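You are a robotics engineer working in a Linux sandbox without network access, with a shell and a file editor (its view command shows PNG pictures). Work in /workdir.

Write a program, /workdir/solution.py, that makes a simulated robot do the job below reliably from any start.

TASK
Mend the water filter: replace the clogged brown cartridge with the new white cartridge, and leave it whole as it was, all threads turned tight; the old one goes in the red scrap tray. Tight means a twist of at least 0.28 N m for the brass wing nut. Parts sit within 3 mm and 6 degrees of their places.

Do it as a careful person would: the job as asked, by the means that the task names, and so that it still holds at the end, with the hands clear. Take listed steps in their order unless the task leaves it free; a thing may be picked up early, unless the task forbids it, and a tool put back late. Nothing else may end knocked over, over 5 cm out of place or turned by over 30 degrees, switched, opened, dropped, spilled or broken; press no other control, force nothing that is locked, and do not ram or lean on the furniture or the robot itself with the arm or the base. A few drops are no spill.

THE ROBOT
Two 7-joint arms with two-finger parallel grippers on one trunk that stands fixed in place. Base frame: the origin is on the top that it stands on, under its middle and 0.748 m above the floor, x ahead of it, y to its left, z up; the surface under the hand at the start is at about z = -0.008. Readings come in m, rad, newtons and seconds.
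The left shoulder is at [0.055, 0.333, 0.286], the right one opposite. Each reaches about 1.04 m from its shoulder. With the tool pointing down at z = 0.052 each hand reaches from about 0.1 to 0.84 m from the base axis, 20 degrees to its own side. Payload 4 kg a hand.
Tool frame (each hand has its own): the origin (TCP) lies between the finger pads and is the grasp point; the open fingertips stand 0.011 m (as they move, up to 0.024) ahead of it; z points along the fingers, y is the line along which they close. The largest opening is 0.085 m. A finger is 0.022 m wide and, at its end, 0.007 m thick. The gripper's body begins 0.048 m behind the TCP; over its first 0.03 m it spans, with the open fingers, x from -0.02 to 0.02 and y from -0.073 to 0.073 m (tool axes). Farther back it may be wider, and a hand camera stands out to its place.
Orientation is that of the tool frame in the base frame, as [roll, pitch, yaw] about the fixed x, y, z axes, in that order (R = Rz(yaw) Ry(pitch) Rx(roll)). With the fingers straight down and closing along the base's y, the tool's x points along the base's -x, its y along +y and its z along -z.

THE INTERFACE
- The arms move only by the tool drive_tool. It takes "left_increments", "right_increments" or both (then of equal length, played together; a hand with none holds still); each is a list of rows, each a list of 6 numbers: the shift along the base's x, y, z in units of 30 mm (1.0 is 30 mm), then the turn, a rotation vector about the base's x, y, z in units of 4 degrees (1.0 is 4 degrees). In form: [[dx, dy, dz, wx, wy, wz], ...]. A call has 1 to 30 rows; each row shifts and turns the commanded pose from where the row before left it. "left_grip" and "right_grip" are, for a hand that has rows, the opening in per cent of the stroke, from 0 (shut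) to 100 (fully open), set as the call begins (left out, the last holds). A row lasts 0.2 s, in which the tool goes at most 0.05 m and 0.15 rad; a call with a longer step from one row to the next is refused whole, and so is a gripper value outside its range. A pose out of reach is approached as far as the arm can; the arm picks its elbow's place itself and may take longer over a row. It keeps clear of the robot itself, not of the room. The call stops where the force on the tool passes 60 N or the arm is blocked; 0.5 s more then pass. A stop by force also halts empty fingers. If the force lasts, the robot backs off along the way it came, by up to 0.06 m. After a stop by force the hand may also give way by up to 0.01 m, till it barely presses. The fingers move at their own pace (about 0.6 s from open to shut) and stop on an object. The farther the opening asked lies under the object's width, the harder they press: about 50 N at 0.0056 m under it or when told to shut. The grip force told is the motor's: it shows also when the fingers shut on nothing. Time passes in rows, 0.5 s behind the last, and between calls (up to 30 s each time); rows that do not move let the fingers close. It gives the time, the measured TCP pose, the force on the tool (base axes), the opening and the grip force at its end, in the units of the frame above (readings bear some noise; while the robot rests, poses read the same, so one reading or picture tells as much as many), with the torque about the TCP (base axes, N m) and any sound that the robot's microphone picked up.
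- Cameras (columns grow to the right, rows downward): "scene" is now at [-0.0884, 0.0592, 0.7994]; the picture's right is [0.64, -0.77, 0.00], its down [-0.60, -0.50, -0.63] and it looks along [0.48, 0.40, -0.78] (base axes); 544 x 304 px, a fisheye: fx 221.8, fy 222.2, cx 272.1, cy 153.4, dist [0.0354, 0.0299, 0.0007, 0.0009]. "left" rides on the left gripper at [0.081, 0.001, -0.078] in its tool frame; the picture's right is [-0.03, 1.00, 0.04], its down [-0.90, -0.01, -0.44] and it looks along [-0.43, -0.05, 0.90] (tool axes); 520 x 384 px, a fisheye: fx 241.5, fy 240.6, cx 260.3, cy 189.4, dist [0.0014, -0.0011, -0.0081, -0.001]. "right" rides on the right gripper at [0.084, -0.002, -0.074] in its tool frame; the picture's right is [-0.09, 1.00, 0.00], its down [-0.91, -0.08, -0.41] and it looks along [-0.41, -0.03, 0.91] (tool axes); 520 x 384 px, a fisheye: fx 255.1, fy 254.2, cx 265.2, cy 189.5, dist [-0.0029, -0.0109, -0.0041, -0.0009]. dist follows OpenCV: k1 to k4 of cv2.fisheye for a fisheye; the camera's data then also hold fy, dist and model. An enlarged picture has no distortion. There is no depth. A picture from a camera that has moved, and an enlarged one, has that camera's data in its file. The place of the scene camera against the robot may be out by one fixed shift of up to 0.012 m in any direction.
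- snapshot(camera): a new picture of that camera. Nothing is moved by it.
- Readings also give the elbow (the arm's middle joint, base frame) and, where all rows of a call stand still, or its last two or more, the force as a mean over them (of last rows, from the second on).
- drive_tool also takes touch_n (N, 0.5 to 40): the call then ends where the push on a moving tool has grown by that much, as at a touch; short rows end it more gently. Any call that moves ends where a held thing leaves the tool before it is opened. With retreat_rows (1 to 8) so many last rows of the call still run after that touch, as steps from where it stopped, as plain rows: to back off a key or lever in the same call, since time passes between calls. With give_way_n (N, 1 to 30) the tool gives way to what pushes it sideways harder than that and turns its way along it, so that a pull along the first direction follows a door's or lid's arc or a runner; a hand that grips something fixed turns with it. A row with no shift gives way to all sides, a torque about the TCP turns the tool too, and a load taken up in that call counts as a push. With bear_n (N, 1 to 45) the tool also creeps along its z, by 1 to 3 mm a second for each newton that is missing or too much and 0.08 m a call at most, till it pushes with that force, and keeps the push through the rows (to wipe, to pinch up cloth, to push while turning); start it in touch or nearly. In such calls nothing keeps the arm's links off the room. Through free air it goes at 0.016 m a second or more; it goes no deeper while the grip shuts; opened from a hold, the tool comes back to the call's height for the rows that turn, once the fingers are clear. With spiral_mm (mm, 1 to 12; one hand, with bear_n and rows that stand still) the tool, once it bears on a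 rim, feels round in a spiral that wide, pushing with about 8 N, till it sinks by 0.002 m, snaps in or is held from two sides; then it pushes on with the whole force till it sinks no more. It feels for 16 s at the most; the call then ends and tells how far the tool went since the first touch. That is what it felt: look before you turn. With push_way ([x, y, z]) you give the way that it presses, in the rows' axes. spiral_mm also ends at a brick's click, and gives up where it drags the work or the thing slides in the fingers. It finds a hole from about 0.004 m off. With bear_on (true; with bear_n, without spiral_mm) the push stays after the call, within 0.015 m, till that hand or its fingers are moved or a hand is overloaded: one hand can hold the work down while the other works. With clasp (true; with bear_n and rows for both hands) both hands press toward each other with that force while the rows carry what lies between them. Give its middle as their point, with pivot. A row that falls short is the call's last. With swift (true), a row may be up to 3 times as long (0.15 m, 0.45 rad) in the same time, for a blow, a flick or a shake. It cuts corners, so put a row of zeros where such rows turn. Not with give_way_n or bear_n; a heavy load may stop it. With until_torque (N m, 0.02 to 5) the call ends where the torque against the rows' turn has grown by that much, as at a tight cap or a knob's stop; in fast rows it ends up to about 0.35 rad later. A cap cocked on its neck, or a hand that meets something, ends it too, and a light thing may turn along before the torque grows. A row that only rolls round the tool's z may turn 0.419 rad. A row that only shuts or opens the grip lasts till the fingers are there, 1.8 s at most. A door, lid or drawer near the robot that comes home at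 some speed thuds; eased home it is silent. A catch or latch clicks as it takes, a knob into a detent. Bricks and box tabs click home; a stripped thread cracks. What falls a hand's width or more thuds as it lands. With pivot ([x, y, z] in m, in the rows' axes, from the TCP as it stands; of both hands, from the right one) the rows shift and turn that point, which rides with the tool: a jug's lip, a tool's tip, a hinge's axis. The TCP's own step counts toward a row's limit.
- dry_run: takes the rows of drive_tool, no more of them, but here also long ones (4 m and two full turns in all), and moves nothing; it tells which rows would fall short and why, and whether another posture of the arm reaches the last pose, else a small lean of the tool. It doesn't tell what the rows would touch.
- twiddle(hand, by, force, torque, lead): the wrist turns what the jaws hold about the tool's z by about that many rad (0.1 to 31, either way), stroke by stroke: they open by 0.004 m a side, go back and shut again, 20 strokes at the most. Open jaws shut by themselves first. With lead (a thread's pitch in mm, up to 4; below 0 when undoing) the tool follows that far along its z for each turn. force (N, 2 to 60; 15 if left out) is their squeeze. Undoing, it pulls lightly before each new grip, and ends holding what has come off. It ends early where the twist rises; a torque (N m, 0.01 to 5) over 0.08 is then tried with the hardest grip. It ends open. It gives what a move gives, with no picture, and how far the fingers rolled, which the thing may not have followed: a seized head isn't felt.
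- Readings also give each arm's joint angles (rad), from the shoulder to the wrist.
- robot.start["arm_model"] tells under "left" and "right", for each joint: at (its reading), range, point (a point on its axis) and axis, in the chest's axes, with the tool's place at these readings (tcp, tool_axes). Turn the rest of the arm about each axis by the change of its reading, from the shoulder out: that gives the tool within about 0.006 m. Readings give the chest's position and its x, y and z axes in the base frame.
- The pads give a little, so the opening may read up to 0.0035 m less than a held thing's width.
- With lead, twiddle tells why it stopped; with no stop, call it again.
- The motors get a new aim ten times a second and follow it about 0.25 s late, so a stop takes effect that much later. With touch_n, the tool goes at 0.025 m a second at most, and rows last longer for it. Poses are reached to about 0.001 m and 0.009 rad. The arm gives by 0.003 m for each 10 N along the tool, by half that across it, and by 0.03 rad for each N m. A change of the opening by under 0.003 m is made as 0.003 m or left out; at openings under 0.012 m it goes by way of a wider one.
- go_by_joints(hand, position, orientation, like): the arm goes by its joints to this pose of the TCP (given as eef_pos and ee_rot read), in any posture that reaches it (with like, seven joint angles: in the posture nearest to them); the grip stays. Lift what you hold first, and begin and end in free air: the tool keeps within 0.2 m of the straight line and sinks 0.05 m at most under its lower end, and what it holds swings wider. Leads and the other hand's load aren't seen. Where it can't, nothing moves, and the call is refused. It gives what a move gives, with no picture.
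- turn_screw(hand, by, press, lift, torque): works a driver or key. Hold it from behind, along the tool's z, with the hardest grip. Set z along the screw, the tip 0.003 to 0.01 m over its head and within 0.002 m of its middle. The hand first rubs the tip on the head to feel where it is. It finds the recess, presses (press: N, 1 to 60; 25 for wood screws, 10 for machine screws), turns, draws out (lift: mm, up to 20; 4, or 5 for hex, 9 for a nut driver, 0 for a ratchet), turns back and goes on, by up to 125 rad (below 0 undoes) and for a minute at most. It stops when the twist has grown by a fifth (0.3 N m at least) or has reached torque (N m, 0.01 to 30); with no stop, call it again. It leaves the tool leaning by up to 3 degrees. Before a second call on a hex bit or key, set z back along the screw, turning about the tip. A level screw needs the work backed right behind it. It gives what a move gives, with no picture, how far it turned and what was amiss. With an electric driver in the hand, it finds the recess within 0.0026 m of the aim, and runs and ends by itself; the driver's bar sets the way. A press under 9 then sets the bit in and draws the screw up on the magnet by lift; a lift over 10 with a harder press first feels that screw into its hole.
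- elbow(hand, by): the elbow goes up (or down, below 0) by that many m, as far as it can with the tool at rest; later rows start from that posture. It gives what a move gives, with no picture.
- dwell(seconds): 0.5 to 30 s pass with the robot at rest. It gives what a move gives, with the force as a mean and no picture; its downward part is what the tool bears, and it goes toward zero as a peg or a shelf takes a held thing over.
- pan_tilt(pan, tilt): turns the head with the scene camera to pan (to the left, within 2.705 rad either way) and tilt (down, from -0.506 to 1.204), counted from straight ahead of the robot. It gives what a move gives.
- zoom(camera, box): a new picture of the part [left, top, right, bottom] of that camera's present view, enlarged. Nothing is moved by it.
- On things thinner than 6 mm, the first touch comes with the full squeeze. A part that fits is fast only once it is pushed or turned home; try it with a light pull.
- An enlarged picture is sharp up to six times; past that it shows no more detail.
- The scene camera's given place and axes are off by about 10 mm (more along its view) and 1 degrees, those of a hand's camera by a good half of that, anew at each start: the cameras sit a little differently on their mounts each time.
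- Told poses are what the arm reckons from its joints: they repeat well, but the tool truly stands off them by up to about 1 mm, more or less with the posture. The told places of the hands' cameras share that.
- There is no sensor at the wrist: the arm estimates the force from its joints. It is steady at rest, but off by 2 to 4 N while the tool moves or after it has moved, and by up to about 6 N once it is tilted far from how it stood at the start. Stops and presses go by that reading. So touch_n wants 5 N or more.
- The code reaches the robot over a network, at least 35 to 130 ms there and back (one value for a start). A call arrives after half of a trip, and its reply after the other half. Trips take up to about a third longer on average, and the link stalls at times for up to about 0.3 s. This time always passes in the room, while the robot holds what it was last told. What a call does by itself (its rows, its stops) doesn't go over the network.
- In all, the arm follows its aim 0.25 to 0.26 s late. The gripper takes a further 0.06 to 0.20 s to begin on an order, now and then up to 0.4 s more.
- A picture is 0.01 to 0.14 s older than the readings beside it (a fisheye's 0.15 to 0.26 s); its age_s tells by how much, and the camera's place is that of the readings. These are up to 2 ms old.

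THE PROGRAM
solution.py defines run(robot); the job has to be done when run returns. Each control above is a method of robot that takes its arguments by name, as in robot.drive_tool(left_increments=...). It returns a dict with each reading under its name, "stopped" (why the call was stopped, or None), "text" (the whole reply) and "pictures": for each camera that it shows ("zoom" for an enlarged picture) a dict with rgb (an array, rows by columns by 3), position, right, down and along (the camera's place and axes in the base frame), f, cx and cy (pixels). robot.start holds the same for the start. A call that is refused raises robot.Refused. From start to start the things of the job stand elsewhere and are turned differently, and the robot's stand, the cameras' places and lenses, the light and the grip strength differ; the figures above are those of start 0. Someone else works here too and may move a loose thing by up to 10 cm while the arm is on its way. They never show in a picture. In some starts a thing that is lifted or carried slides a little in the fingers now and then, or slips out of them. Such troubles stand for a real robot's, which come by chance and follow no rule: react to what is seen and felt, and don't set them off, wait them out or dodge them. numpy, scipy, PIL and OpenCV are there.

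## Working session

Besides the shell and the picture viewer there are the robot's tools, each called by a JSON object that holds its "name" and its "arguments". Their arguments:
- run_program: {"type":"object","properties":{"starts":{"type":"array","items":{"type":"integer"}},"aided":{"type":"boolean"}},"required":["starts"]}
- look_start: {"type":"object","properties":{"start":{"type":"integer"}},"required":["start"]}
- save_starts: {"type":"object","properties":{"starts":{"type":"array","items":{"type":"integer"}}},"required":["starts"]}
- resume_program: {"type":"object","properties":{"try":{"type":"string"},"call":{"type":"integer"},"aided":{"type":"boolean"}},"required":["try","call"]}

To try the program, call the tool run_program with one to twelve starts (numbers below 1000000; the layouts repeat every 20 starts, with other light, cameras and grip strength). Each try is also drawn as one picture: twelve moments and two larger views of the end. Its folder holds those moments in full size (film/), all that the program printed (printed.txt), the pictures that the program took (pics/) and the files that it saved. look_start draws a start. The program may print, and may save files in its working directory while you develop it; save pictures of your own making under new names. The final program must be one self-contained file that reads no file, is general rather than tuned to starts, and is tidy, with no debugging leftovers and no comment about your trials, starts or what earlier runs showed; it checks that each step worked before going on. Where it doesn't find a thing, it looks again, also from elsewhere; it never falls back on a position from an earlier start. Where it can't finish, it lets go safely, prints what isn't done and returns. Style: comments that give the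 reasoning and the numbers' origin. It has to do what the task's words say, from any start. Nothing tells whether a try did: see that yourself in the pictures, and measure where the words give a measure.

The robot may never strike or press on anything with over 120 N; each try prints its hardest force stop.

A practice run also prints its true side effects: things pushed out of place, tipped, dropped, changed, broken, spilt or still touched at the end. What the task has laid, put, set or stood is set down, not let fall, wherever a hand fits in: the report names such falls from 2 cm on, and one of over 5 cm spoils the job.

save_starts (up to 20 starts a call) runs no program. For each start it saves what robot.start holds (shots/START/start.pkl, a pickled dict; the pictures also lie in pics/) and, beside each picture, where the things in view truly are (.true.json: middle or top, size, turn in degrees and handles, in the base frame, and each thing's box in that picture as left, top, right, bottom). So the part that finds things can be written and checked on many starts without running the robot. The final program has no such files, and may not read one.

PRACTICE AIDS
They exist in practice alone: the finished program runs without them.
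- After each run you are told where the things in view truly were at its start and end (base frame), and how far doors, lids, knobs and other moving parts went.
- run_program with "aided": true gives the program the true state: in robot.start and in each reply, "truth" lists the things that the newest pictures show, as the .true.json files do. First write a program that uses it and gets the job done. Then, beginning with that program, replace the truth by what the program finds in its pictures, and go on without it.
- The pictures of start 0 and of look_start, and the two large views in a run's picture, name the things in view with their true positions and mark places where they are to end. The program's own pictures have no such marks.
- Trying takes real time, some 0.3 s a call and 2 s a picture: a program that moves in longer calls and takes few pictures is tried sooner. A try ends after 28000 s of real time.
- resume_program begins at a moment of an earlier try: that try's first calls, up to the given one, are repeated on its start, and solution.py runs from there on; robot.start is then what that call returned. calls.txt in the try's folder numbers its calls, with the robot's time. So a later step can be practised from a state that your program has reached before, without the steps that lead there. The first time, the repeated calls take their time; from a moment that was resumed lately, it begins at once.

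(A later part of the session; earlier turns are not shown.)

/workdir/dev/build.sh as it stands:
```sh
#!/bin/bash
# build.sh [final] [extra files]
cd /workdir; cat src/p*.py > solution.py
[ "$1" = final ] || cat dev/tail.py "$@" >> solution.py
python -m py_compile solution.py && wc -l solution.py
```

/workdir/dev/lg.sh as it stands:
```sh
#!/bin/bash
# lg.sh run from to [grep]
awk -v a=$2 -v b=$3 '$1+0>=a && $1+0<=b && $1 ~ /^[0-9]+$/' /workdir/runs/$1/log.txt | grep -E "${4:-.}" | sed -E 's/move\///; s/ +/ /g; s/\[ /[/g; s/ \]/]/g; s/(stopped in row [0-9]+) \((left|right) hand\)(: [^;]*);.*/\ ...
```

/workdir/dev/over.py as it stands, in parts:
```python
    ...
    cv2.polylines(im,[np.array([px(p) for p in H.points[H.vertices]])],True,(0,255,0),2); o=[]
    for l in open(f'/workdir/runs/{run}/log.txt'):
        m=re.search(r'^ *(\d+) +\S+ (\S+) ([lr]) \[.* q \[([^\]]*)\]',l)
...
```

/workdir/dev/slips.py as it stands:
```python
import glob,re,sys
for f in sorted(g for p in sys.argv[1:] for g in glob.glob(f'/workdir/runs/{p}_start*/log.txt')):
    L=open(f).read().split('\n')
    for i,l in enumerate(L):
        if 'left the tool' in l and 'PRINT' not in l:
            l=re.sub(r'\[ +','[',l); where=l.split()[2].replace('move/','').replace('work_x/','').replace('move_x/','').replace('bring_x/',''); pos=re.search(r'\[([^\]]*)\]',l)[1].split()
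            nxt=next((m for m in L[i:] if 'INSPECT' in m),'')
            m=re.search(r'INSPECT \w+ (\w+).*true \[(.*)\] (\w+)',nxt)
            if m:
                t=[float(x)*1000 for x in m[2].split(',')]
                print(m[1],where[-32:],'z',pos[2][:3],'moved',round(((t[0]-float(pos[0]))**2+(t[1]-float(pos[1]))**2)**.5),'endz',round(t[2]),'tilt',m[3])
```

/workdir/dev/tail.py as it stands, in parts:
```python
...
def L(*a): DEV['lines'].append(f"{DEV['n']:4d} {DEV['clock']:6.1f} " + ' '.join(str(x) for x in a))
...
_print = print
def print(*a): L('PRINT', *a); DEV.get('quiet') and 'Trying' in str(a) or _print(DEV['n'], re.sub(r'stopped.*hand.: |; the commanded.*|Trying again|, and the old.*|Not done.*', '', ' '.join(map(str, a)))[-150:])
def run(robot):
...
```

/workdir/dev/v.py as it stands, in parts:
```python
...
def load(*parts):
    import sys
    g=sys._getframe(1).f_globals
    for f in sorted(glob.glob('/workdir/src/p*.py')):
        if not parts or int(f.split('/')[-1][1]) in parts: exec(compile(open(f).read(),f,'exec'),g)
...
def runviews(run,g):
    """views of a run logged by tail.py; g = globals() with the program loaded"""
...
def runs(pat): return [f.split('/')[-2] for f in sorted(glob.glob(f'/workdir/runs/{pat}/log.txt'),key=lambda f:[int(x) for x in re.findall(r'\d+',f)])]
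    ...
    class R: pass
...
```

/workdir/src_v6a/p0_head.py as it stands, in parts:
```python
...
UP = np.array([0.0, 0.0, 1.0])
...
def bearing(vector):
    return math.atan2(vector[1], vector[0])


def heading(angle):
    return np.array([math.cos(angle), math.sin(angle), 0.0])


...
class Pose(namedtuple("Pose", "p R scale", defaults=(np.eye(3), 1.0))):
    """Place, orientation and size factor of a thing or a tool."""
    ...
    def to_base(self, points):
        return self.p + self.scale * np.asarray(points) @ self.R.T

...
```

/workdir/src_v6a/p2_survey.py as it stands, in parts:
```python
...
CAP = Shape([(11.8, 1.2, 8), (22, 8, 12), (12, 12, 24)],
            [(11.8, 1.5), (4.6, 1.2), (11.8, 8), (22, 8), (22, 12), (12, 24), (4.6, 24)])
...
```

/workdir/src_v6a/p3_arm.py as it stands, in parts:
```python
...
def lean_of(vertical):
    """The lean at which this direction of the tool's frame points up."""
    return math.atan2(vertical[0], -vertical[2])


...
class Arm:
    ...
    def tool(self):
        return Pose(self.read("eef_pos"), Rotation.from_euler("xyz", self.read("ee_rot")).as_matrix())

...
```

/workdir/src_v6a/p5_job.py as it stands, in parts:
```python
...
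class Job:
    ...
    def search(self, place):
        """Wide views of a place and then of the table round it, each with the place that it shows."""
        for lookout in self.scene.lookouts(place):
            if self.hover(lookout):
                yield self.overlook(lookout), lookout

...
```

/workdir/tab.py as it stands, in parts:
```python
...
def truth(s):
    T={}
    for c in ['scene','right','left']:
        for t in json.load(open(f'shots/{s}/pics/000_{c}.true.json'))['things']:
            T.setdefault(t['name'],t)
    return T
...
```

{"name": "run_program", "arguments": {"starts": [16,1,7,0], "aided": true}}

```text
start 16: the program ran to its end; ended at 361 s after 218 calls; force stops 0; side effects: bore clogged was dropped, not set down; picture: runs/035_start16/film.png
truly, at the start (base frame, m): white cartridge middle [0.442, 0.114, 0.041], turned -83.0 degrees; black sealing cap middle [0.463, 0.026, 0.136], turned -176.0 degrees; clear filter dome middle [0.463, 0.026, 0.107], turned -176.0 degrees; brass wing nut middle [0.463, 0.026, 0.186], turned -176.0 degrees; clogged brown cartridge middle [0.463, 0.026, 0.086], turned -176.0 degrees; bore scrap top [0.701, 0.05, -0.002], turned -164.0 degrees; leaflet middle [0.396, -0.328, 0.132], turned -164.0 degrees
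truly, at the end (base frame, m): white cartridge middle [0.442, 0.114, 0.041], turned -83.0 degrees; black sealing cap middle [0.571, 0.178, 0.007], turned -156.0 degrees; clear filter dome middle [0.283, 0.035, 0.062], turned 168.0 degrees; brass wing nut middle [0.315, -0.062, 0.006], turned 158.0 degrees; clogged brown cartridge middle [0.741, 0.033, 0.045], turned 86.0 degrees; bore scrap top [0.701, 0.05, -0.002], turned -164.0 degrees
217 The filter is mended
end 218 361.0

start 1: the program ran to its end; ended at 623 s after 339 calls; force stops 0; side effects: bore clogged was dropped, not set down; picture: runs/035_start1/film.png
truly, at the start (base frame, m): white cartridge middle [0.292, -0.2, 0.037], turned -159.0 degrees; black sealing cap middle [0.299, -0.041, 0.131], turned -91.0 degrees; clear filter dome middle [0.299, -0.041, 0.102], turned -91.0 degrees; brass wing nut middle [0.299, -0.041, 0.18], turned -91.0 degrees; clogged brown cartridge middle [0.299, -0.041, 0.081], turned -91.0 degrees; bore scrap top [0.297, 0.209, -0.004], turned -87.0 degrees; leaflet middle [0.579, -0.007, 0.124], turned -105.0 degrees; red scrap tray middle [0.297, 0.209, 0.007], turned -87.0 degrees
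truly, at the end (base frame, m): white cartridge middle [0.292, -0.2, 0.037], turned -159.0 degrees; black sealing cap middle [0.458, 0.322, 0.003], turned -35.0 degrees; clear filter dome middle [0.154, -0.062, 0.058], turned -110.0 degrees; brass wing nut middle [0.154, -0.143, 0.002], turned 80.0 degrees; clogged brown cartridge middle [0.297, 0.21, 0.041], turned -44.0 degrees; bore scrap top [0.297, 0.209, -0.004], turned -87.0 degrees
338 The filter is mended
end 339 622.5

start 7: the program ran to its end; ended at 559 s after 303 calls; force stops 0; side effects: bore clogged was dropped, not set down; picture: runs/035_start7/film.png
truly, at the start (base frame, m): white cartridge middle [0.212, -0.2, 0.045], turned -61.0 degrees; black sealing cap middle [0.238, -0.056, 0.147], turned -87.0 degrees; clear filter dome middle [0.238, -0.056, 0.116], turned -87.0 degrees; brass wing nut middle [0.238, -0.056, 0.202], turned 134.0 degrees; clogged brown cartridge middle [0.238, -0.056, 0.093], turned -87.0 degrees; bore scrap top [0.195, 0.206, 0.001], turned -74.0 degrees; leaflet middle [0.574, -0.082, 0.137], turned -90.0 degrees
truly, at the end (base frame, m): white cartridge middle [0.212, -0.2, 0.045], turned -61.0 degrees; black sealing cap middle [0.539, 0.274, 0.009], turned -28.0 degrees; clear filter dome middle [0.347, 0.065, 0.068], turned -87.0 degrees; brass wing nut middle [0.427, 0.258, 0.008], turned 35.0 degrees; clogged brown cartridge middle [0.195, 0.208, 0.05], turned -86.0 degrees; bore scrap top [0.195, 0.206, 0.001], turned -74.0 degrees
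302 The filter is mended
end 303 559.1

start 0: the program ran to its end; ended at 639 s after 357 calls; force stops 0; side effects: bore clogged was dropped, not set down; picture: runs/035_start0/film.png
truly, at the start (base frame, m): white cartridge middle [0.13, 0.24, 0.037], turned 86.0 degrees; black sealing cap middle [0.37, 0.236, 0.131], turned -146.0 degrees; clear filter dome middle [0.37, 0.236, 0.103], turned -146.0 degrees; brass wing nut middle [0.37, 0.236, 0.18], turned -146.0 degrees; clogged brown cartridge middle [0.37, 0.236, 0.082], turned -146.0 degrees; bore scrap top [0.589, 0.36, -0.004], turned -140.0 degrees; leaflet middle [0.498, -0.083, 0.119], turned -162.0 degrees
truly, at the end (base frame, m): white cartridge middle [0.13, 0.24, 0.037], turned 86.0 degrees; black sealing cap middle [0.442, 0.562, 0.004], turned -98.0 degrees; clear filter dome middle [0.522, 0.162, 0.058], turned -154.0 degrees; brass wing nut middle [0.41, 0.45, 0.003], turned -103.0 degrees; clogged brown cartridge middle [0.589, 0.359, 0.041], turned -148.0 degrees; bore scrap top [0.589, 0.36, -0.004], turned -140.0 degrees
356 The filter is mended
end 357 638.6
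```

```bash
cd /workdir && for r in runs/035_start*; do echo $r; grep -E 'PRINT|DROP|STAY|INSPECT' $r/log.txt | grep -v injected | sed -E 's/ +/ /g; s/; the commanded.*//; s/guess \[[^]]*\]//' | cut -c1-120 | head -24; done
```

```text
runs/035_start0
 136 223.6 PRINT Trying again: stopped in row 6 (left hand): the held thing left the tool
 145 236.9 INSPECT True dome on the filter  err [ 1. 0. -0.] tilt 0 true [0.369, 0.236, 0.103] 0
 145 236.9 STAY False
 219 359.1 DROP to [0.597, 0.332, 0.041] tilt 0 off [ 0.008 -0.031 0.044]
 232 384.6 INSPECT True old cartridge on the table  err [-1. 1. -0.] tilt 0 true [0.597, 0.332, 0.041] 0
 232 384.6 STAY True
 253 420.2 DROP to [0.57, 0.389, 0.041] tilt 0 off [-0.019 0.029 0.044]
 266 446.1 INSPECT True old cartridge on the table  err [ 1. 0. -1.] tilt 0 true [0.57, 0.389, 0.041] 0
 266 446.1 STAY True
 277 480.0 PRINT Trying again: stopped in row 5 (left hand): the held thing left the tool
 289 504.1 INSPECT True old cartridge on the table  err [ 0. 0. -0.] tilt 0 true [0.581, 0.372, 0.041] 0
 289 504.1 STAY True
 310 551.2 DROP to [0.605, 0.333, 0.041] tilt 0 off [ 0.016 -0.029 0.044]
 323 576.9 INSPECT True old cartridge on the table  err [-0. 1. -0.] tilt 0 true [0.605, 0.333, 0.041] 0
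 323 576.9 STAY True
 356 635.3 PRINT The filter is mended, and the old cartridge is in the tray.
runs/035_start1
 216 345.0 DROP to [0.311, 0.238, 0.041] tilt 0 off [0.013 0.029 0.043]
 230 379.6 INSPECT True old cartridge on the table  err [-2. -0. -2.] tilt 0 true [0.311, 0.238, 0.041] 0
 230 379.6 STAY True
 251 428.3 DROP to [0.275, 0.225, 0.041] tilt 0 off [-0.019 0.014 0.043]
 264 453.1 INSPECT True old cartridge on the table  err [-1. -1. -2.] tilt 0 true [0.275, 0.225, 0.041] 0
 264 453.1 STAY True
 285 498.8 DROP to [0.265, 0.245, 0.041] tilt 0 off [-0.031 0.034 0.043]
 298 530.3 INSPECT False old cartridge astray  err [ 24. -29. 174.] tilt 16 true [0.265, 0.245, 0.041] 0
 307 559.0 INSPECT True old cartridge on the table  err [-2. -0. -2.] tilt 0 true [0.265, 0.245, 0.041] 0
 307 559.0 STAY True
 338 618.4 PRINT The filter is mended, and the old cartridge is in the tray.
runs/035_start16
 205 332.7 DROP to [0.741, 0.033, 0.045] tilt 0 off [ 0.04 -0.014 0.045]
 217 351.2 INSPECT True old cartridge on the table  err [ 0. -1. -1.] tilt 0 true [0.741, 0.033, 0.045] 0
 217 351.2 STAY True
 217 351.2 PRINT The filter is mended, and the old cartridge is in the tray.
runs/035_start7
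 189 319.1 DROP to [0.166, 0.218, 0.05] tilt 0 off [-0.028 0.011 0.049]
 202 351.9 INSPECT True old cartridge on the table  err [ 0. -0. -1.] tilt 0 true [0.166, 0.218, 0.05] 0
 202 351.9 STAY True
 223 390.0 DROP to [0.162, 0.213, 0.05] tilt 0 off [-0.033 0.004 0.049]
 236 422.2 INSPECT True old cartridge on the table  err [ 0. -0. -1.] tilt 0 true [0.162, 0.213, 0.05] 0
 236 422.2 STAY True
 257 460.6 DROP to [0.154, 0.233, 0.05] tilt 0 off [-0.04 0.024 0.049]
 270 491.8 INSPECT True old cartridge on the table  err [ 0. -1. -0.] tilt 0 true [0.154, 0.233, 0.05] 0
 270 491.8 STAY True
 302 554.5 PRINT The filter is mended, and the old cartridge is in the tray.
```

```bash
cd /workdir && dev/lg.sh 035_start1 320 335 'lower|let_go|FIT' | sed 's/work_x\///' | cut -c1-140; python dev/slips.py 2>/dev/null | tail -25 | cut -c1-150
```

```text
324 FIT set_down/check_hold CARTRIDGE [-44.4 0.1 64.9] tilt 146.0 s 0.976 share 0.91
325 scrap/set_down/lower/move r [296.1 209.9 138.3] F [2 -2 2] T -0.1 w 51.9 held[-21 1 27] tilt0 yaw-10 
326 scrap/set_down/lower/move r [295.7 209.7 123.4] F [2 -2 1] T -0.11 w 51.9 held[-21 0 27] tilt0 yaw-10 
328 scrap/set_down/lower/move r [295.6 210.3 80.4] F [0 -1 1] T 0.0 w 51.9 held[-20 1 28] tilt0 yaw-10 
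329 scrap/set_down/lower/move r [295.7 210.6 75.7] F [0 -1 2] T -0.08 w 51.9 held[-21 0 28] tilt0 yaw-10 stopped in row 7: TOUCH
330 scrap/set_down/lower/move r [295.6 210.3 75.7] F [0 -2 1] T -0.21 w 51.9 held[-21 0 28] tilt0 yaw-10 stopped in row 4: TOUCH
331 scrap/set_down/let_go/grip r [295.6 210.3 75.6] F [0 -2 0] T -0.22 w 85.2 
332 scrap/set_down/let_go/move r [295.2 210. 121.6] F [-1 -2 0] T -0.44 w 85.2 
333 scrap/set_down/let_go/sight/look r [295.3 210.1 121.7] F [-1 -2 0] T -0.4 w 85.2 
334 FIT let_go/sight CARTRIDGE [295.9 209.9 -2.5] tilt 0.0 s 0.976 share 0.83
```

```bash
cd /workdir && for a in "3 197 206" "3 221 230" "217 323 331" "3 388 396" "3 414 421"; do set -- $a; dev/lg.sh 031_start$1 $2 $3 'STANCE|FIT grasp|close_on|grasp/move|TOUCH|left the tool|limit' | grep -v PRINT | sed 's/work_x\///; s/stops so far.*N//' | cut -c1-150; echo; done
```

```text
200 FIT grasp/sight NUT [515.1 313.3 2.1] tilt 89.2 s 1.017 share 0.79
201 grasp/move l [528.7 331.4 40.8] F [0 -1 0] T -0.13 w 72.0 
204 grasp/lower/move l [529. 331.6 17.1] F [1 -1 1] T -0.1 w 51.8 stopped in row 6: TOUCH
206 grasp/close_on/grip l [531.7 333.7 20.6] F [2 -3 0] T -0.3 w 10.9 stopped in row 1: the held thing left the tool

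225 FIT grasp/sight NUT [515.3 305.6 2.1] tilt 89.2 s 1.017 share 0.81
226 grasp/move l [538.4 311.6 41.2] F [1 0 1] T 0.14 w 72.0 
230 grasp/close_on/grip l [539.7 311.6 21.8] F [1 -1 -2] T -0.05 w 0.0  (the readi

326 FIT grasp/sight NUT [94.9 -13.7 3.] tilt 90.5 s 0.945 share 0.62
327 grasp/move l [90. -1.4 48.2] F [2 1 1] T 0.14 w 68.8 
331 grasp/close_on/grip l [90.3 -2.3 20.7] F [2 1 1] T -0.04 w 0.0 stopped in row 1: the held thing left the tool

389 FIT grasp/sight NUT [516.5 327. 2.4] tilt 88.9 s 1.017 share 0.74
390 grasp/move l [526. 307.7 41.1] F [0 -1 0] T 0.04 w 71.7  
394 grasp/close_on/grip l [528. 306.7 23.6] F [0 -1 16] T 0.21 w 26.2  
395 grasp/move l [526. 307.7 45.6] F [2 0 0] T 0.03 w 26.2 held[-6 5 24] tilt92 yaw86  
396 set_down/bring/rise/move l [525.4 307.6 210.] F [0 0 0] T 0.1 w 0.0 held[38 131 207] tilt90 yaw-66 heard: thud  stopped in row 10: the held thi

414 FIT grasp/sight NUT [385. 290.2 2.5] tilt 89.3 s 1.017 share 0.88
415 grasp/move l [403.8 273.9 40.8] F [2 0 2] T 0.13 w 72.0  
418 grasp/lower/move l [404.6 273.7 16.8] F [1 0 3] T 0.13 w 51.8  stopped in row 6: TOUCH
420 grasp/close_on/grip l [405.8 272.8 19.1] F [2 0 9] T -0.11 w 38.1  
421 grasp/move l [404.7 273. 25.1] F [2 1 0] T 0.0 w 8.3 held[-4 13 32] tilt90 yaw78  stopped in row 3: the held thing left the tool
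```

```bash
cd /workdir/dev && cat > nutres.py <<'EOF'
from v import *
load()
rows=[]
for run in runs('02[5-9]*')+runs('03*'):
    try: L,vs=runviews(run,globals())
    except Exception: continue
    lines=[re.sub(r'\[ +','[',l) for l in open(f'/workdir/runs/{run}/log.txt') if l[:5].strip().isdigit()]
    for v in vs:
        if 'grasp/sight' in v.where and v.fits and v.fits[0][0]=='NUT' and v.fits[0][2]>.5:
            p=Pose(*v.fits[0][1])
            if p.tilt<.5: continue
            after=[l for l in lines if v.n<int(l.split()[0])<v.n+40]
            c=next((l for l in after if 'close_on' in l),None); end=next((l for l in after if 'PRINT' in l or 'let_go' in l),'')
            if not c: continue
            z=float(re.search(r'grip [lr] \[([^\]]*)\]',c)[1].split()[2])-L['base'][0][2]*1000; w=re.search(r' w ([\d.]+)',c)[1]
            t=v.truth.get('brass wing nut'); ax=p.R[:,2]@v.tool.R
            err=t and np.round((part_mid:=p.to_base([0,0,.011])-t['centre'])@np.c_[heading(bearing(p.R[:,2])),heading(bearing(p.R[:,2])+math.pi/2),UP]*1000).astype(int)
            rows.append(('ok ' if 'let_go' in end else 'inj' if 'injected' in end else 'BAD',round(lean_of(v.tool.R[2]),2),f"{run[1:3]}/{run[9:]}:{v.n} tilt {round(math.degrees(p.tilt))} spin {round(math.degrees(math.asin(p.R[2,0])))} ax {np.round(ax,1)} z {z:.0f} w {w}/{37*p.scale:.0f} err {err}"))
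for r in sorted(rows): print(*r)
EOF
python nutres.py
```

```text
BAD -0.65 25/50:241 tilt 121 spin -1 ax [ 1.  -0.  -0.1] z 22 w 36.4/35 err [1 0 1]
BAD -0.65 31/3:414 tilt 89 spin 19 ax [ 0.8 -0.  -0.6] z 24 w 38.1/38 err [0 0 1]
BAD -0.49 25/50:305 tilt 121 spin -1 ax [ 1.  -0.   0.1] z 24 w 6.4/35 err [ 1 -1  1]
BAD -0.49 31/3:200 tilt 89 spin 19 ax [ 0.9 -0.  -0.5] z 26 w 10.9/38 err [0 0 0]
BAD -0.49 31/3:225 tilt 89 spin 19 ax [ 0.9 -0.  -0.5] z 27 w 0.0/38 err [0 0 0]
BAD -0.34 25/50:218 tilt 90 spin -18 ax [ 0.9 -0.  -0.3] z 23 w 0.0/35 err [0 0 1]
BAD -0.33 31/3:389 tilt 89 spin 18 ax [ 0.9 -0.  -0.3] z 29 w 26.2/38 err [0 0 1]
BAD -0.18 25/59:788 tilt 121 spin 0 ax [-0.7  0.   0.7] z 23 w 36.0/35 err [49 24 -1]
BAD -0.17 25/59:136 tilt 89 spin -18 ax [ 1.   0.  -0.2] z 23 w 35.3/35 err [0 0 0]
BAD -0.17 31/217:326 tilt 91 spin 18 ax [-0.9 -0.5  0.2] z 24 w 0.0/35 err [0 0 0]
BAD -0.02 25/55:149 tilt 89 spin 19 ax [-1. -0.  0.] z 29 w 26.4/39 err [0 2 2]
BAD 0.14 31/211:174 tilt 91 spin -19 ax [1.  0.  0.2] z 24 w 37.5/37 err [0 0 0]
ok  -0.65 31/8:733 tilt 90 spin -19 ax [-0.4  0.9  0.3] z 25 w 16.0/35 err [0 0 0]
ok  -0.49 25/50:136 tilt 131 spin 10 ax [-0.  -0.6  0.8] z 28 w 18.0/35 err [-1 -1  0]
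ok  -0.49 25/50:175 tilt 90 spin 19 ax [ 0.9 -0.  -0.5] z 27 w 10.4/35 err [1 1 1]
ok  -0.49 31/211:209 tilt 120 spin 0 ax [ 1. -0.  0.] z 25 w 38.9/37 err [-1  0  0]
ok  -0.33 31/14:197 tilt 89 spin -18 ax [ 0.9  0.  -0.3] z 25 w 39.6/39 err [-1 -2  0]
ok  -0.33 31/3:353 tilt 90 spin 19 ax [-0.9  0.   0.3] z 32 w 24.3/38 err [0 0 0]
ok  -0.33 31/8:266 tilt 90 spin -18 ax [-0.9  0.   0.3] z 26 w 14.7/35 err [1 1 0]
ok  -0.18 31/3:447 tilt 89 spin 19 ax [ 1.   0.  -0.2] z 24 w 38.1/38 err [-1  0  0]
ok  -0.17 25/55:176 tilt 90 spin 19 ax [-1.   0.   0.2] z 21 w 39.2/39 err [0 1 2]
ok  -0.17 25/59:177 tilt 90 spin 18 ax [ 1.  -0.  -0.2] z 23 w 35.3/35 err [1 0 1]
ok  -0.17 31/3:165 tilt 90 spin 18 ax [-1.  -0.   0.2] z 24 w 38.1/38 err [0 1 0]
ok  -0.17 31/3:252 tilt 89 spin -18 ax [ 1.   0.  -0.2] z 31 w 25.6/38 err [0 0 0]
ok  -0.17 31/8:191 tilt 90 spin -19 ax [ 1.   0.1 -0.2] z 24 w 35.2/35 err [1 0 0]
ok  -0.02 25/50:269 tilt 120 spin -1 ax [ 0.9 -0.   0.5] z 21 w 36.4/35 err [0 0 1]
ok  0.14 25/50:346 tilt 90 spin 14 ax [ 1.  -0.   0.1] z 23 w 36.4/35 err [1 0 1]
ok  0.14 25/59:813 tilt 90 spin 18 ax [ 1.  -0.   0.1] z 23 w 35.3/35 err [51 26 -2]
ok  0.14 28/144:685 tilt 90 spin -18 ax [ 1.  -0.   0.1] z 23 w 33.9/34 err [-1  0  1]
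ok  0.14 31/8:349 tilt 90 spin -19 ax [1.  0.  0.1] z 24 w 35.2/35 err [-1  0  0]
ok  0.14 31/8:770 tilt 90 spin -18 ax [1.  0.  0.1] z 24 w 35.2/35 err [0 0 1]
ok  0.94 25/55:219 tilt 90 spin 19 ax [-0.6  0.  -0.8] z 19 w 39.2/39 err [0 0 2]
```

```bash
cd /workdir
dev/build.sh
```

```text
1815 solution.py
```

{"name": "run_program", "arguments": {"starts": [220,221,222,223,224,225,226,227,228,229]}}

```text
start 220: the program ran to its end; ended at 689 s after 385 calls; force stops 0; side effects: none; picture: runs/036_start220/film.png
truly, at the start (base frame, m): white cartridge middle [0.131, 0.24, 0.037], turned 86.0 degrees; black sealing cap middle [0.37, 0.235, 0.131], turned -146.0 degrees; clear filter dome middle [0.37, 0.235, 0.103], turned -146.0 degrees; brass wing nut middle [0.37, 0.235, 0.18], turned -146.0 degrees; clogged brown cartridge middle [0.37, 0.235, 0.082], turned -146.0 degrees; bore scrap top [0.589, 0.36, -0.004], turned -140.0 degrees; leaflet middle [0.498, -0.083, 0.119], turned -162.0 degrees
truly, at the end (base frame, m): white cartridge middle [0.37, 0.236, 0.082], turned 76.0 degrees; black sealing cap middle [0.37, 0.236, 0.131], turned -98.0 degrees; clear filter dome middle [0.371, 0.235, 0.103], turned -147.0 degrees; brass wing nut middle [0.37, 0.235, 0.18], turned 128.0 degrees; clogged brown cartridge middle [0.588, 0.359, 0.041], turned -114.0 degrees; bore scrap top [0.589, 0.36, -0.004], turned -140.0 degrees
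383 The filter is mended
end 385 689.3

start 221: the program ran to its end; ended at 868 s after 483 calls; force stops 0; side effects: none; picture: runs/036_start221/film.png
truly, at the start (base frame, m): white cartridge middle [0.292, -0.2, 0.037], turned -159.0 degrees; black sealing cap middle [0.299, -0.041, 0.131], turned -91.0 degrees; clear filter dome middle [0.299, -0.041, 0.102], turned -91.0 degrees; brass wing nut middle [0.299, -0.041, 0.18], turned -91.0 degrees; clogged brown cartridge middle [0.299, -0.041, 0.081], turned -91.0 degrees; bore scrap top [0.297, 0.209, -0.004], turned -87.0 degrees; leaflet middle [0.579, -0.007, 0.124], turned -105.0 degrees; red scrap tray middle [0.297, 0.209, 0.007], turned -87.0 degrees
truly, at the end (base frame, m): white cartridge middle [0.3, -0.041, 0.081], turned 176.0 degrees; black sealing cap middle [0.299, -0.042, 0.131], turned 175.0 degrees; clear filter dome middle [0.299, -0.041, 0.102], turned -118.0 degrees; brass wing nut middle [0.299, -0.041, 0.18], turned -64.0 degrees; clogged brown cartridge middle [0.301, 0.21, 0.041], turned 5.0 degrees; bore scrap top [0.297, 0.209, -0.004], turned -87.0 degrees
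273 : the held thing left the tool
298 : the held thing left the tool
481 The filter is mended
end 483 867.8

start 222: the program ran to its end; ended at 728 s after 399 calls; force stops 0; side effects: none; picture: runs/036_start222/film.png
truly, at the start (base frame, m): white cartridge middle [0.285, -0.23, 0.039], turned -70.0 degrees; black sealing cap middle [0.289, -0.019, 0.14], turned -87.0 degrees; clear filter dome middle [0.289, -0.019, 0.11], turned -87.0 degrees; brass wing nut middle [0.289, -0.019, 0.195], turned -61.0 degrees; clogged brown cartridge middle [0.289, -0.019, 0.087], turned -87.0 degrees; bore scrap top [0.292, 0.235, -0.006], turned -80.0 degrees; leaflet middle [0.504, 0.001, 0.127], turned -95.0 degrees
truly, at the end (base frame, m): white cartridge middle [0.289, -0.019, 0.087], turned 44.0 degrees; black sealing cap middle [0.289, -0.019, 0.14], turned -87.0 degrees; clear filter dome middle [0.289, -0.019, 0.11], turned -87.0 degrees; brass wing nut middle [0.289, -0.019, 0.193], turned -129.0 degrees; clogged brown cartridge middle [0.294, 0.238, 0.043], turned 30.0 degrees; bore scrap top [0.292, 0.235, -0.006], turned -80.0 degrees
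397 The filter is mended
end 399 727.8

start 223: the program ran to its end; ended at 659 s after 374 calls; force stops 0; side effects: none; picture: runs/036_start223/film.png
truly, at the start (base frame, m): white cartridge middle [0.207, -0.174, 0.041], turned 147.0 degrees; black sealing cap middle [0.322, -0.114, 0.138], turned -79.0 degrees; clear filter dome middle [0.322, -0.114, 0.109], turned -79.0 degrees; brass wing nut middle [0.322, -0.114, 0.19], turned 180.0 degrees; clogged brown cartridge middle [0.322, -0.114, 0.087], turned -79.0 degrees; bore scrap top [0.267, 0.151, -0.002], turned -82.0 degrees; leaflet middle [0.573, -0.106, 0.124], turned -76.0 degrees
truly, at the end (base frame, m): white cartridge middle [0.323, -0.114, 0.087], turned -130.0 degrees; black sealing cap middle [0.322, -0.113, 0.138], turned -81.0 degrees; clear filter dome middle [0.323, -0.114, 0.109], turned -79.0 degrees; brass wing nut middle [0.322, -0.114, 0.189], turned -14.0 degrees; clogged brown cartridge middle [0.27, 0.15, 0.045], turned 27.0 degrees; bore scrap top [0.267, 0.153, -0.002], turned -82.0 degrees
372 The filter is mended
end 374 658.9

start 224: the program ran to its end; ended at 738 s after 413 calls; force stops 0; side effects: none; picture: runs/036_start224/film.png
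truly, at the start (base frame, m): white cartridge middle [0.171, 0.064, 0.035], turned 52.0 degrees; black sealing cap middle [0.336, 0.176, 0.123], turned -138.0 degrees; clear filter dome middle [0.336, 0.176, 0.096], turned -138.0 degrees; brass wing nut middle [0.336, 0.176, 0.169], turned -138.0 degrees; clogged brown cartridge middle [0.336, 0.176, 0.077], turned -138.0 degrees; bore scrap top [0.521, 0.346, -0.003], turned -120.0 degrees; leaflet middle [0.594, -0.025, 0.131], turned -126.0 degrees
truly, at the end (base frame, m): white cartridge middle [0.337, 0.176, 0.077], turned 50.0 degrees; black sealing cap middle [0.337, 0.176, 0.123], turned -163.0 degrees; clear filter dome middle [0.337, 0.175, 0.096], turned -137.0 degrees; brass wing nut middle [0.336, 0.176, 0.169], turned -178.0 degrees; clogged brown cartridge middle [0.523, 0.348, 0.039], turned 125.0 degrees; bore scrap top [0.522, 0.347, -0.003], turned -120.0 degrees
411 The filter is mended
end 413 737.6

start 225: the program ran to its end; ended at 659 s after 369 calls; force stops 0; side effects: none; picture: runs/036_start225/film.png
truly, at the start (base frame, m): white cartridge middle [0.184, -0.228, 0.039], turned -156.0 degrees; black sealing cap middle [0.259, -0.026, 0.133], turned -101.0 degrees; clear filter dome middle [0.259, -0.026, 0.105], turned -101.0 degrees; brass wing nut middle [0.259, -0.026, 0.182], turned -101.0 degrees; clogged brown cartridge middle [0.259, -0.026, 0.084], turned -101.0 degrees; bore scrap top [0.327, 0.232, -0.002], turned -84.0 degrees; red scrap tray middle [0.327, 0.232, 0.009], turned -84.0 degrees
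truly, at the end (base frame, m): white cartridge middle [0.26, -0.025, 0.084], turned -142.0 degrees; black sealing cap middle [0.26, -0.025, 0.133], turned -100.0 degrees; clear filter dome middle [0.259, -0.025, 0.105], turned -102.0 degrees; brass wing nut middle [0.259, -0.026, 0.182], turned -75.0 degrees; clogged brown cartridge middle [0.33, 0.233, 0.043], turned -82.0 degrees; bore scrap top [0.328, 0.232, -0.002], turned -84.0 degrees
367 The filter is mended
end 369 658.8

start 226: the program ran to its end; ended at 694 s after 397 calls; force stops 0; side effects: none; picture: runs/036_start226/film.png
truly, at the start (base frame, m): white cartridge middle [0.416, 0.196, 0.04], turned -158.0 degrees; black sealing cap middle [0.503, 0.077, 0.135], turned -177.0 degrees; clear filter dome middle [0.503, 0.077, 0.106], turned -177.0 degrees; brass wing nut middle [0.503, 0.077, 0.186], turned -41.0 degrees; clogged brown cartridge middle [0.503, 0.077, 0.085], turned -177.0 degrees; bore scrap top [0.753, 0.087, -0.002], turned 165.0 degrees; leaflet middle [0.431, -0.188, 0.123], turned -167.0 degrees
truly, at the end (base frame, m): white cartridge middle [0.502, 0.077, 0.085], turned -161.0 degrees; black sealing cap middle [0.503, 0.077, 0.135], turned -179.0 degrees; clear filter dome middle [0.503, 0.077, 0.106], turned -176.0 degrees; brass wing nut middle [0.503, 0.077, 0.185], turned -66.0 degrees; clogged brown cartridge middle [0.753, 0.086, 0.044], turned -109.0 degrees; bore scrap top [0.753, 0.087, -0.002], turned 165.0 degrees
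395 The filter is mended
end 397 693.9

start 227: the program ran to its end; ended at 701 s after 388 calls; force stops 0; side effects: none; picture: runs/036_start227/film.png
truly, at the start (base frame, m): white cartridge middle [0.212, -0.2, 0.045], turned -61.0 degrees; black sealing cap middle [0.238, -0.056, 0.147], turned -87.0 degrees; clear filter dome middle [0.238, -0.056, 0.116], turned -87.0 degrees; brass wing nut middle [0.238, -0.056, 0.202], turned 134.0 degrees; clogged brown cartridge middle [0.238, -0.056, 0.093], turned -87.0 degrees; bore scrap top [0.195, 0.206, 0.001], turned -74.0 degrees; leaflet middle [0.574, -0.082, 0.137], turned -90.0 degrees; red scrap tray middle [0.195, 0.206, 0.012], turned -74.0 degrees
truly, at the end (base frame, m): white cartridge middle [0.238, -0.055, 0.093], turned -87.0 degrees; black sealing cap middle [0.238, -0.056, 0.147], turned -80.0 degrees; clear filter dome middle [0.238, -0.056, 0.116], turned -82.0 degrees; brass wing nut middle [0.238, -0.056, 0.2], turned 18.0 degrees; clogged brown cartridge middle [0.194, 0.209, 0.05], turned -45.0 degrees; bore scrap top [0.195, 0.206, 0.001], turned -74.0 degrees
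238 : the cap is not where it should be
386 The filter is mended
end 388 701.4

start 228: the program ran to its end; ended at 708 s after 393 calls; force stops 0; side effects: none; picture: runs/036_start228/film.png
truly, at the start (base frame, m): white cartridge middle [0.065, -0.219, 0.041], turned 16.0 degrees; black sealing cap middle [0.265, -0.088, 0.131], turned -89.0 degrees; clear filter dome middle [0.265, -0.088, 0.104], turned -89.0 degrees; brass wing nut middle [0.265, -0.088, 0.179], turned -142.0 degrees; clogged brown cartridge middle [0.265, -0.088, 0.084], turned -89.0 degrees; bore scrap top [0.243, 0.188, 0.001], turned -72.0 degrees; leaflet middle [0.535, -0.042, 0.129], turned -101.0 degrees; red scrap tray middle [0.243, 0.188, 0.012], turned -72.0 degrees
truly, at the end (base frame, m): white cartridge middle [0.266, -0.088, 0.084], turned 30.0 degrees; black sealing cap middle [0.265, -0.088, 0.131], turned -86.0 degrees; clear filter dome middle [0.265, -0.088, 0.104], turned -89.0 degrees; brass wing nut middle [0.265, -0.088, 0.178], turned -59.0 degrees; clogged brown cartridge middle [0.244, 0.185, 0.045], turned 33.0 degrees; bore scrap top [0.243, 0.188, 0.001], turned -72.0 degrees
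391 The filter is mended
end 393 708.0

start 229: the program ran to its end; ended at 647 s after 350 calls; force stops 0; side effects: none; picture: runs/036_start229/film.png
truly, at the start (base frame, m): white cartridge middle [0.242, -0.169, 0.041], turned -115.0 degrees; black sealing cap middle [0.22, -0.027, 0.135], turned -89.0 degrees; clear filter dome middle [0.22, -0.027, 0.107], turned -89.0 degrees; brass wing nut middle [0.22, -0.027, 0.186], turned 93.0 degrees; clogged brown cartridge middle [0.22, -0.027, 0.085], turned -89.0 degrees; bore scrap top [0.228, 0.217, -0.001], turned -105.0 degrees; leaflet middle [0.517, -0.105, 0.135], turned -92.0 degrees; red scrap tray middle [0.228, 0.217, 0.011], turned -105.0 degrees
truly, at the end (base frame, m): white cartridge middle [0.221, -0.027, 0.085], turned -157.0 degrees; black sealing cap middle [0.22, -0.027, 0.135], turned -88.0 degrees; clear filter dome middle [0.22, -0.027, 0.107], turned -86.0 degrees; brass wing nut middle [0.22, -0.027, 0.184], turned -27.0 degrees; clogged brown cartridge middle [0.23, 0.217, 0.045], turned -97.0 degrees; bore scrap top [0.228, 0.217, -0.001], turned -105.0 degrees
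348 The filter is mended
end 350 646.8
```

```bash
cd /workdir && python dev/margins.py '036' | cut -c1-200 | head -5; dev/lg.sh 036_start227 228 250 'FIT.*sight|INSPECT' | cut -c1-120; for r in runs/036_start*; do grep -E 'nut_is_tight/(grip|spin)' $r/log.txt | sed -E 's/.* T ([-0-9.]+) .*/\1/' | tail -7 | tr '\n' ' '; echo; done
```

```text
CARTRIDGE 10 touch-seat [-0.67 -0.57  0.05  0.34  0.39] sight-seat [-0.29 -0.2   0.32  0.89  0.91] hold share [0.75 0.77 0.86 0.92 0.95] sight share [0.69 0.7  0.77 0.84 0.84]
CAP 10 touch-seat [-0.36 -0.35 -0.27  0.09  0.17] sight-seat [-0.29 -0.21  0.04  0.41  0.6 ] hold share [0.85 0.86 0.9  0.94 0.94] sight share [0.63 0.67 0.76 0.78 0.79]
DOME 10 touch-seat [-0.49 -0.47 -0.02  0.22  0.22] sight-seat [-0.59 -0.47 -0.13  0.32  0.52] hold share [0.76 0.77 0.84 0.88 0.88] sight share [0.7  0.73 0.8  0.86 0.87]
NUT 10 touch-seat [6.54 6.64 7.85 9.04 9.5 ] sight-seat [-0.13 -0.12  0.16  0.51  0.57] hold share [0.66 0.7  0.84 0.88 0.88] sight share [0.77 0.78 0.84 0.88 0.88]
nut touch-rest [-1.23 -1.09 -0.01  1.18  1.48] slope [4.30480969 7.88233966] seated [-2.5  -2.37 -1.27  0.03  0.14]
238 FIT grasp/sight CAP [502.2 427.3 -0.6] tilt 0.0 s 1.054 share 0.12
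250 INSPECT True cap on the table guess [534. 358. 11.] err [534. 358. 9.] tilt 0 true [0, 0, 0] None
0.04 0.27 0.51 0.8 
-0.22 0.38 0.6 
0.16 0.68 0.57 0.78 
-0.1 0.07 0.47 0.51 
0.02 0.1 0.0 0.02 0.29 0.57 1.0 
0.04 0.39 0.4 0.64 0.77 
-0.04 -0.08 -0.07 0.27 0.44 0.67 
-0.17 0.12 0.26 0.38 0.33 0.71 
-0.04 -0.15 0.15 0.27 0.38 0.9 
0.09 0.49 0.77 
```

{"name": "run_program", "arguments": {"starts": [230,231,232,233,234,235,236,237,238,239]}}

```text
start 230: the program ran to its end; ended at 1568 s after 689 calls; force stops 0; side effects: bore dome on the floor; picture: runs/037_start230/film.png
truly, at the start (base frame, m): white cartridge middle [0.287, -0.232, 0.034], turned 127.0 degrees; black sealing cap middle [0.31, -0.037, 0.125], turned -85.0 degrees; clear filter dome middle [0.31, -0.037, 0.098], turned -85.0 degrees; brass wing nut middle [0.31, -0.037, 0.172], turned -85.0 degrees; clogged brown cartridge middle [0.31, -0.037, 0.077], turned -85.0 degrees; bore scrap top [0.308, 0.206, -0.006], turned -82.0 degrees; red scrap tray middle [0.308, 0.206, 0.006], turned -82.0 degrees; leaflet middle [0.616, -0.13, 0.119], turned -105.0 degrees
truly, at the end (base frame, m): white cartridge middle [0.31, -0.037, 0.077], turned 120.0 degrees; black sealing cap middle [0.31, -0.037, 0.125], turned -76.0 degrees; clear filter dome middle [0.511, 1.525, -0.711], turned -113.0 degrees; brass wing nut middle [0.154, -0.11, 0.001], turned -43.0 degrees; clogged brown cartridge middle [0.309, 0.205, 0.038], turned 22.0 degrees; bore scrap top [0.308, 0.206, -0.006], turned -82.0 degrees
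289 : the held thing left the tool
312 : the held thing left the tool
598 Giving up: the dome is nowhere to be seen
598 
end 599 1568.2

start 231: the program ran to its end; ended at 1117 s after 626 calls; force stops 0; side effects: none; picture: runs/037_start231/film.png
truly, at the start (base frame, m): white cartridge middle [0.426, -0.011, 0.043], turned -75.0 degrees; black sealing cap middle [0.573, 0.001, 0.14], turned -179.0 degrees; clear filter dome middle [0.573, 0.001, 0.111], turned -179.0 degrees; brass wing nut middle [0.573, 0.001, 0.191], turned -17.0 degrees; clogged brown cartridge middle [0.573, 0.001, 0.089], turned -179.0 degrees; bore scrap top [0.844, 0.028, 0.0], turned 172.0 degrees; leaflet middle [0.535, -0.294, 0.138], turned -180.0 degrees
truly, at the end (base frame, m): white cartridge middle [0.573, 0.0, 0.089], turned -64.0 degrees; black sealing cap middle [0.573, 0.0, 0.14], turned 179.0 degrees; clear filter dome middle [0.572, 0.001, 0.111], turned -179.0 degrees; brass wing nut middle [0.573, 0.001, 0.191], turned -105.0 degrees; clogged brown cartridge middle [0.842, 0.025, 0.047], turned -165.0 degrees; bore scrap top [0.844, 0.028, 0.0], turned 172.0 degrees
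314 : the held thing left the tool
345 : the held thing left the tool
428 : the fingers did not close on the wing nut as they should
624 The filter is mended
end 626 1117.0

start 232: the program ran to its end; ended at 702 s after 380 calls; force stops 0; side effects: none; picture: runs/037_start232/film.png
truly, at the start (base frame, m): white cartridge middle [0.342, -0.228, 0.038], turned -58.0 degrees; black sealing cap middle [0.279, -0.071, 0.128], turned -87.0 degrees; clear filter dome middle [0.279, -0.071, 0.101], turned -87.0 degrees; brass wing nut middle [0.279, -0.071, 0.176], turned 13.0 degrees; clogged brown cartridge middle [0.279, -0.071, 0.081], turned -87.0 degrees; bore scrap top [0.24, 0.178, -0.001], turned -74.0 degrees; leaflet middle [0.556, -0.158, 0.121], turned -92.0 degrees; red scrap tray middle [0.24, 0.178, 0.01], turned -74.0 degrees
truly, at the end (base frame, m): white cartridge middle [0.28, -0.071, 0.081], turned -102.0 degrees; black sealing cap middle [0.279, -0.071, 0.128], turned -85.0 degrees; clear filter dome middle [0.279, -0.071, 0.101], turned -87.0 degrees; brass wing nut middle [0.279, -0.071, 0.174], turned -68.0 degrees; clogged brown cartridge middle [0.243, 0.178, 0.042], turned -44.0 degrees; bore scrap top [0.24, 0.178, -0.001], turned -74.0 degrees
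291 : the wing nut is not where it should be
378 The filter is mended
end 380 702.0

start 233: the program ran to its end; ended at 662 s after 371 calls; force stops 0; side effects: none; picture: runs/037_start233/film.png
truly, at the start (base frame, m): white cartridge middle [0.329, 0.35, 0.04], turned -88.0 degrees; black sealing cap middle [0.362, 0.185, 0.14], turned -148.0 degrees; clear filter dome middle [0.362, 0.185, 0.11], turned -148.0 degrees; brass wing nut middle [0.362, 0.185, 0.192], turned -148.0 degrees; clogged brown cartridge middle [0.362, 0.185, 0.087], turned -148.0 degrees; bore scrap top [0.573, 0.321, -0.004], turned -164.0 degrees; leaflet middle [0.513, -0.048, 0.127], turned -138.0 degrees
truly, at the end (base frame, m): white cartridge middle [0.362, 0.185, 0.087], turned -101.0 degrees; black sealing cap middle [0.362, 0.185, 0.14], turned -146.0 degrees; clear filter dome middle [0.362, 0.186, 0.11], turned -150.0 degrees; brass wing nut middle [0.362, 0.185, 0.192], turned -89.0 degrees; clogged brown cartridge middle [0.575, 0.322, 0.044], turned -135.0 degrees; bore scrap top [0.573, 0.321, -0.004], turned -164.0 degrees
106 : the held thing left the tool
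369 The filter is mended
end 371 661.8

start 234: the program ran to its end; ended at 682 s after 388 calls; force stops 0; side effects: none; picture: runs/037_start234/film.png
truly, at the start (base frame, m): white cartridge middle [0.137, -0.234, 0.043], turned -63.0 degrees; black sealing cap middle [0.319, -0.022, 0.144], turned -85.0 degrees; clear filter dome middle [0.319, -0.022, 0.114], turned -85.0 degrees; brass wing nut middle [0.319, -0.022, 0.198], turned -85.0 degrees; clogged brown cartridge middle [0.319, -0.022, 0.091], turned -85.0 degrees; bore scrap top [0.319, 0.252, -0.002], turned -91.0 degrees; red scrap tray middle [0.319, 0.252, 0.009], turned -91.0 degrees
truly, at the end (base frame, m): white cartridge middle [0.32, -0.022, 0.091], turned -34.0 degrees; black sealing cap middle [0.32, -0.022, 0.144], turned -83.0 degrees; clear filter dome middle [0.319, -0.023, 0.114], turned -86.0 degrees; brass wing nut middle [0.319, -0.022, 0.198], turned 76.0 degrees; clogged brown cartridge middle [0.321, 0.252, 0.047], turned 34.0 degrees; bore scrap top [0.319, 0.252, -0.002], turned -91.0 degrees
386 The filter is mended
end 388 682.3

start 235: the program ran to its end; ended at 760 s after 402 calls; force stops 0; side effects: none; picture: runs/037_start235/film.png
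truly, at the start (base frame, m): white cartridge middle [0.353, -0.289, 0.048], turned -16.0 degrees; black sealing cap middle [0.289, -0.018, 0.148], turned -85.0 degrees; clear filter dome middle [0.289, -0.018, 0.118], turned -85.0 degrees; brass wing nut middle [0.289, -0.018, 0.201], turned -1.0 degrees; clogged brown cartridge middle [0.289, -0.018, 0.095], turned -85.0 degrees; bore scrap top [0.272, 0.254, 0.003], turned -89.0 degrees; leaflet middle [0.57, -0.067, 0.138], turned -88.0 degrees
truly, at the end (base frame, m): white cartridge middle [0.289, -0.018, 0.095], turned 93.0 degrees; black sealing cap middle [0.289, -0.019, 0.148], turned -101.0 degrees; clear filter dome middle [0.29, -0.018, 0.118], turned -83.0 degrees; brass wing nut middle [0.289, -0.018, 0.201], turned -166.0 degrees; clogged brown cartridge middle [0.277, 0.254, 0.051], turned -115.0 degrees; bore scrap top [0.272, 0.254, 0.003], turned -89.0 degrees
107 : the held thing left the tool
315 : the held thing left the tool
400 The filter is mended
end 402 760.2

start 236: the program ran to its end; ended at 695 s after 401 calls; force stops 0; side effects: none; picture: runs/037_start236/film.png
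truly, at the start (base frame, m): white cartridge middle [0.442, 0.114, 0.041], turned -83.0 degrees; black sealing cap middle [0.463, 0.026, 0.136], turned -176.0 degrees; clear filter dome middle [0.463, 0.026, 0.107], turned -176.0 degrees; brass wing nut middle [0.463, 0.026, 0.186], turned -176.0 degrees; clogged brown cartridge middle [0.463, 0.026, 0.086], turned -176.0 degrees; bore scrap top [0.701, 0.05, -0.002], turned -165.0 degrees; leaflet middle [0.396, -0.328, 0.132], turned -165.0 degrees
truly, at the end (base frame, m): white cartridge middle [0.464, 0.026, 0.086], turned -122.0 degrees; black sealing cap middle [0.463, 0.026, 0.136], turned -130.0 degrees; clear filter dome middle [0.463, 0.026, 0.107], turned 176.0 degrees; brass wing nut middle [0.463, 0.026, 0.186], turned 160.0 degrees; clogged brown cartridge middle [0.704, 0.048, 0.045], turned 151.0 degrees; bore scrap top [0.703, 0.05, -0.002], turned -165.0 degrees
226 : the held thing left the tool
399 The filter is mended
end 401 695.0

start 237: the program ran to its end; ended at 710 s after 412 calls; force stops 0; side effects: none; picture: runs/037_start237/film.png
truly, at the start (base frame, m): white cartridge middle [0.302, -0.213, 0.039], turned -28.0 degrees; black sealing cap middle [0.267, -0.024, 0.13], turned -76.0 degrees; clear filter dome middle [0.267, -0.024, 0.102], turned -76.0 degrees; brass wing nut middle [0.267, -0.024, 0.177], turned -76.0 degrees; clogged brown cartridge middle [0.267, -0.024, 0.082], turned -76.0 degrees; bore scrap top [0.199, 0.219, -0.001], turned -76.0 degrees; leaflet middle [0.516, 0.117, 0.137], turned -66.0 degrees
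truly, at the end (base frame, m): white cartridge middle [0.268, -0.024, 0.082], turned 58.0 degrees; black sealing cap middle [0.268, -0.023, 0.13], turned -77.0 degrees; clear filter dome middle [0.267, -0.024, 0.102], turned -64.0 degrees; brass wing nut middle [0.267, -0.024, 0.177], turned -138.0 degrees; clogged brown cartridge middle [0.201, 0.219, 0.043], turned -79.0 degrees; bore scrap top [0.199, 0.219, -0.001], turned -76.0 degrees
410 The filter is mended
end 412 709.6

start 238: the program ran to its end; ended at 635 s after 381 calls; force stops 0; side effects: none; picture: runs/037_start238/film.png
truly, at the start (base frame, m): white cartridge middle [0.386, -0.195, 0.035], turned 106.0 degrees; black sealing cap middle [0.259, -0.096, 0.123], turned -87.0 degrees; clear filter dome middle [0.259, -0.096, 0.097], turned -87.0 degrees; brass wing nut middle [0.259, -0.096, 0.169], turned -87.0 degrees; clogged brown cartridge middle [0.259, -0.096, 0.077], turned -87.0 degrees; bore scrap top [0.253, 0.15, -0.003], turned -68.0 degrees; leaflet middle [0.6, -0.189, 0.127], turned -97.0 degrees
truly, at the end (base frame, m): white cartridge middle [0.26, -0.097, 0.077], turned 19.0 degrees; black sealing cap middle [0.26, -0.096, 0.123], turned -87.0 degrees; clear filter dome middle [0.26, -0.097, 0.097], turned -109.0 degrees; brass wing nut middle [0.259, -0.096, 0.169], turned -36.0 degrees; clogged brown cartridge middle [0.254, 0.151, 0.039], turned -35.0 degrees; bore scrap top [0.253, 0.15, -0.003], turned -68.0 degrees
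379 The filter is mended
end 381 635.1

start 239: the program ran to its end; ended at 628 s after 365 calls; force stops 0; side effects: none; picture: runs/037_start239/film.png
truly, at the start (base frame, m): white cartridge middle [0.436, -0.092, 0.036], turned -162.0 degrees; black sealing cap middle [0.443, 0.076, 0.126], turned -168.0 degrees; clear filter dome middle [0.443, 0.076, 0.099], turned -168.0 degrees; brass wing nut middle [0.443, 0.076, 0.174], turned -168.0 degrees; clogged brown cartridge middle [0.443, 0.076, 0.079], turned -168.0 degrees; bore scrap top [0.67, 0.141, -0.003], turned 178.0 degrees
truly, at the end (base frame, m): white cartridge middle [0.444, 0.076, 0.079], turned -136.0 degrees; black sealing cap middle [0.443, 0.075, 0.126], turned -167.0 degrees; clear filter dome middle [0.443, 0.076, 0.099], turned -168.0 degrees; brass wing nut middle [0.443, 0.076, 0.174], turned -71.0 degrees; clogged brown cartridge middle [0.671, 0.139, 0.04], turned 174.0 degrees; bore scrap top [0.67, 0.141, -0.003], turned 178.0 degrees
363 The filter is mended
end 365 628.1
```

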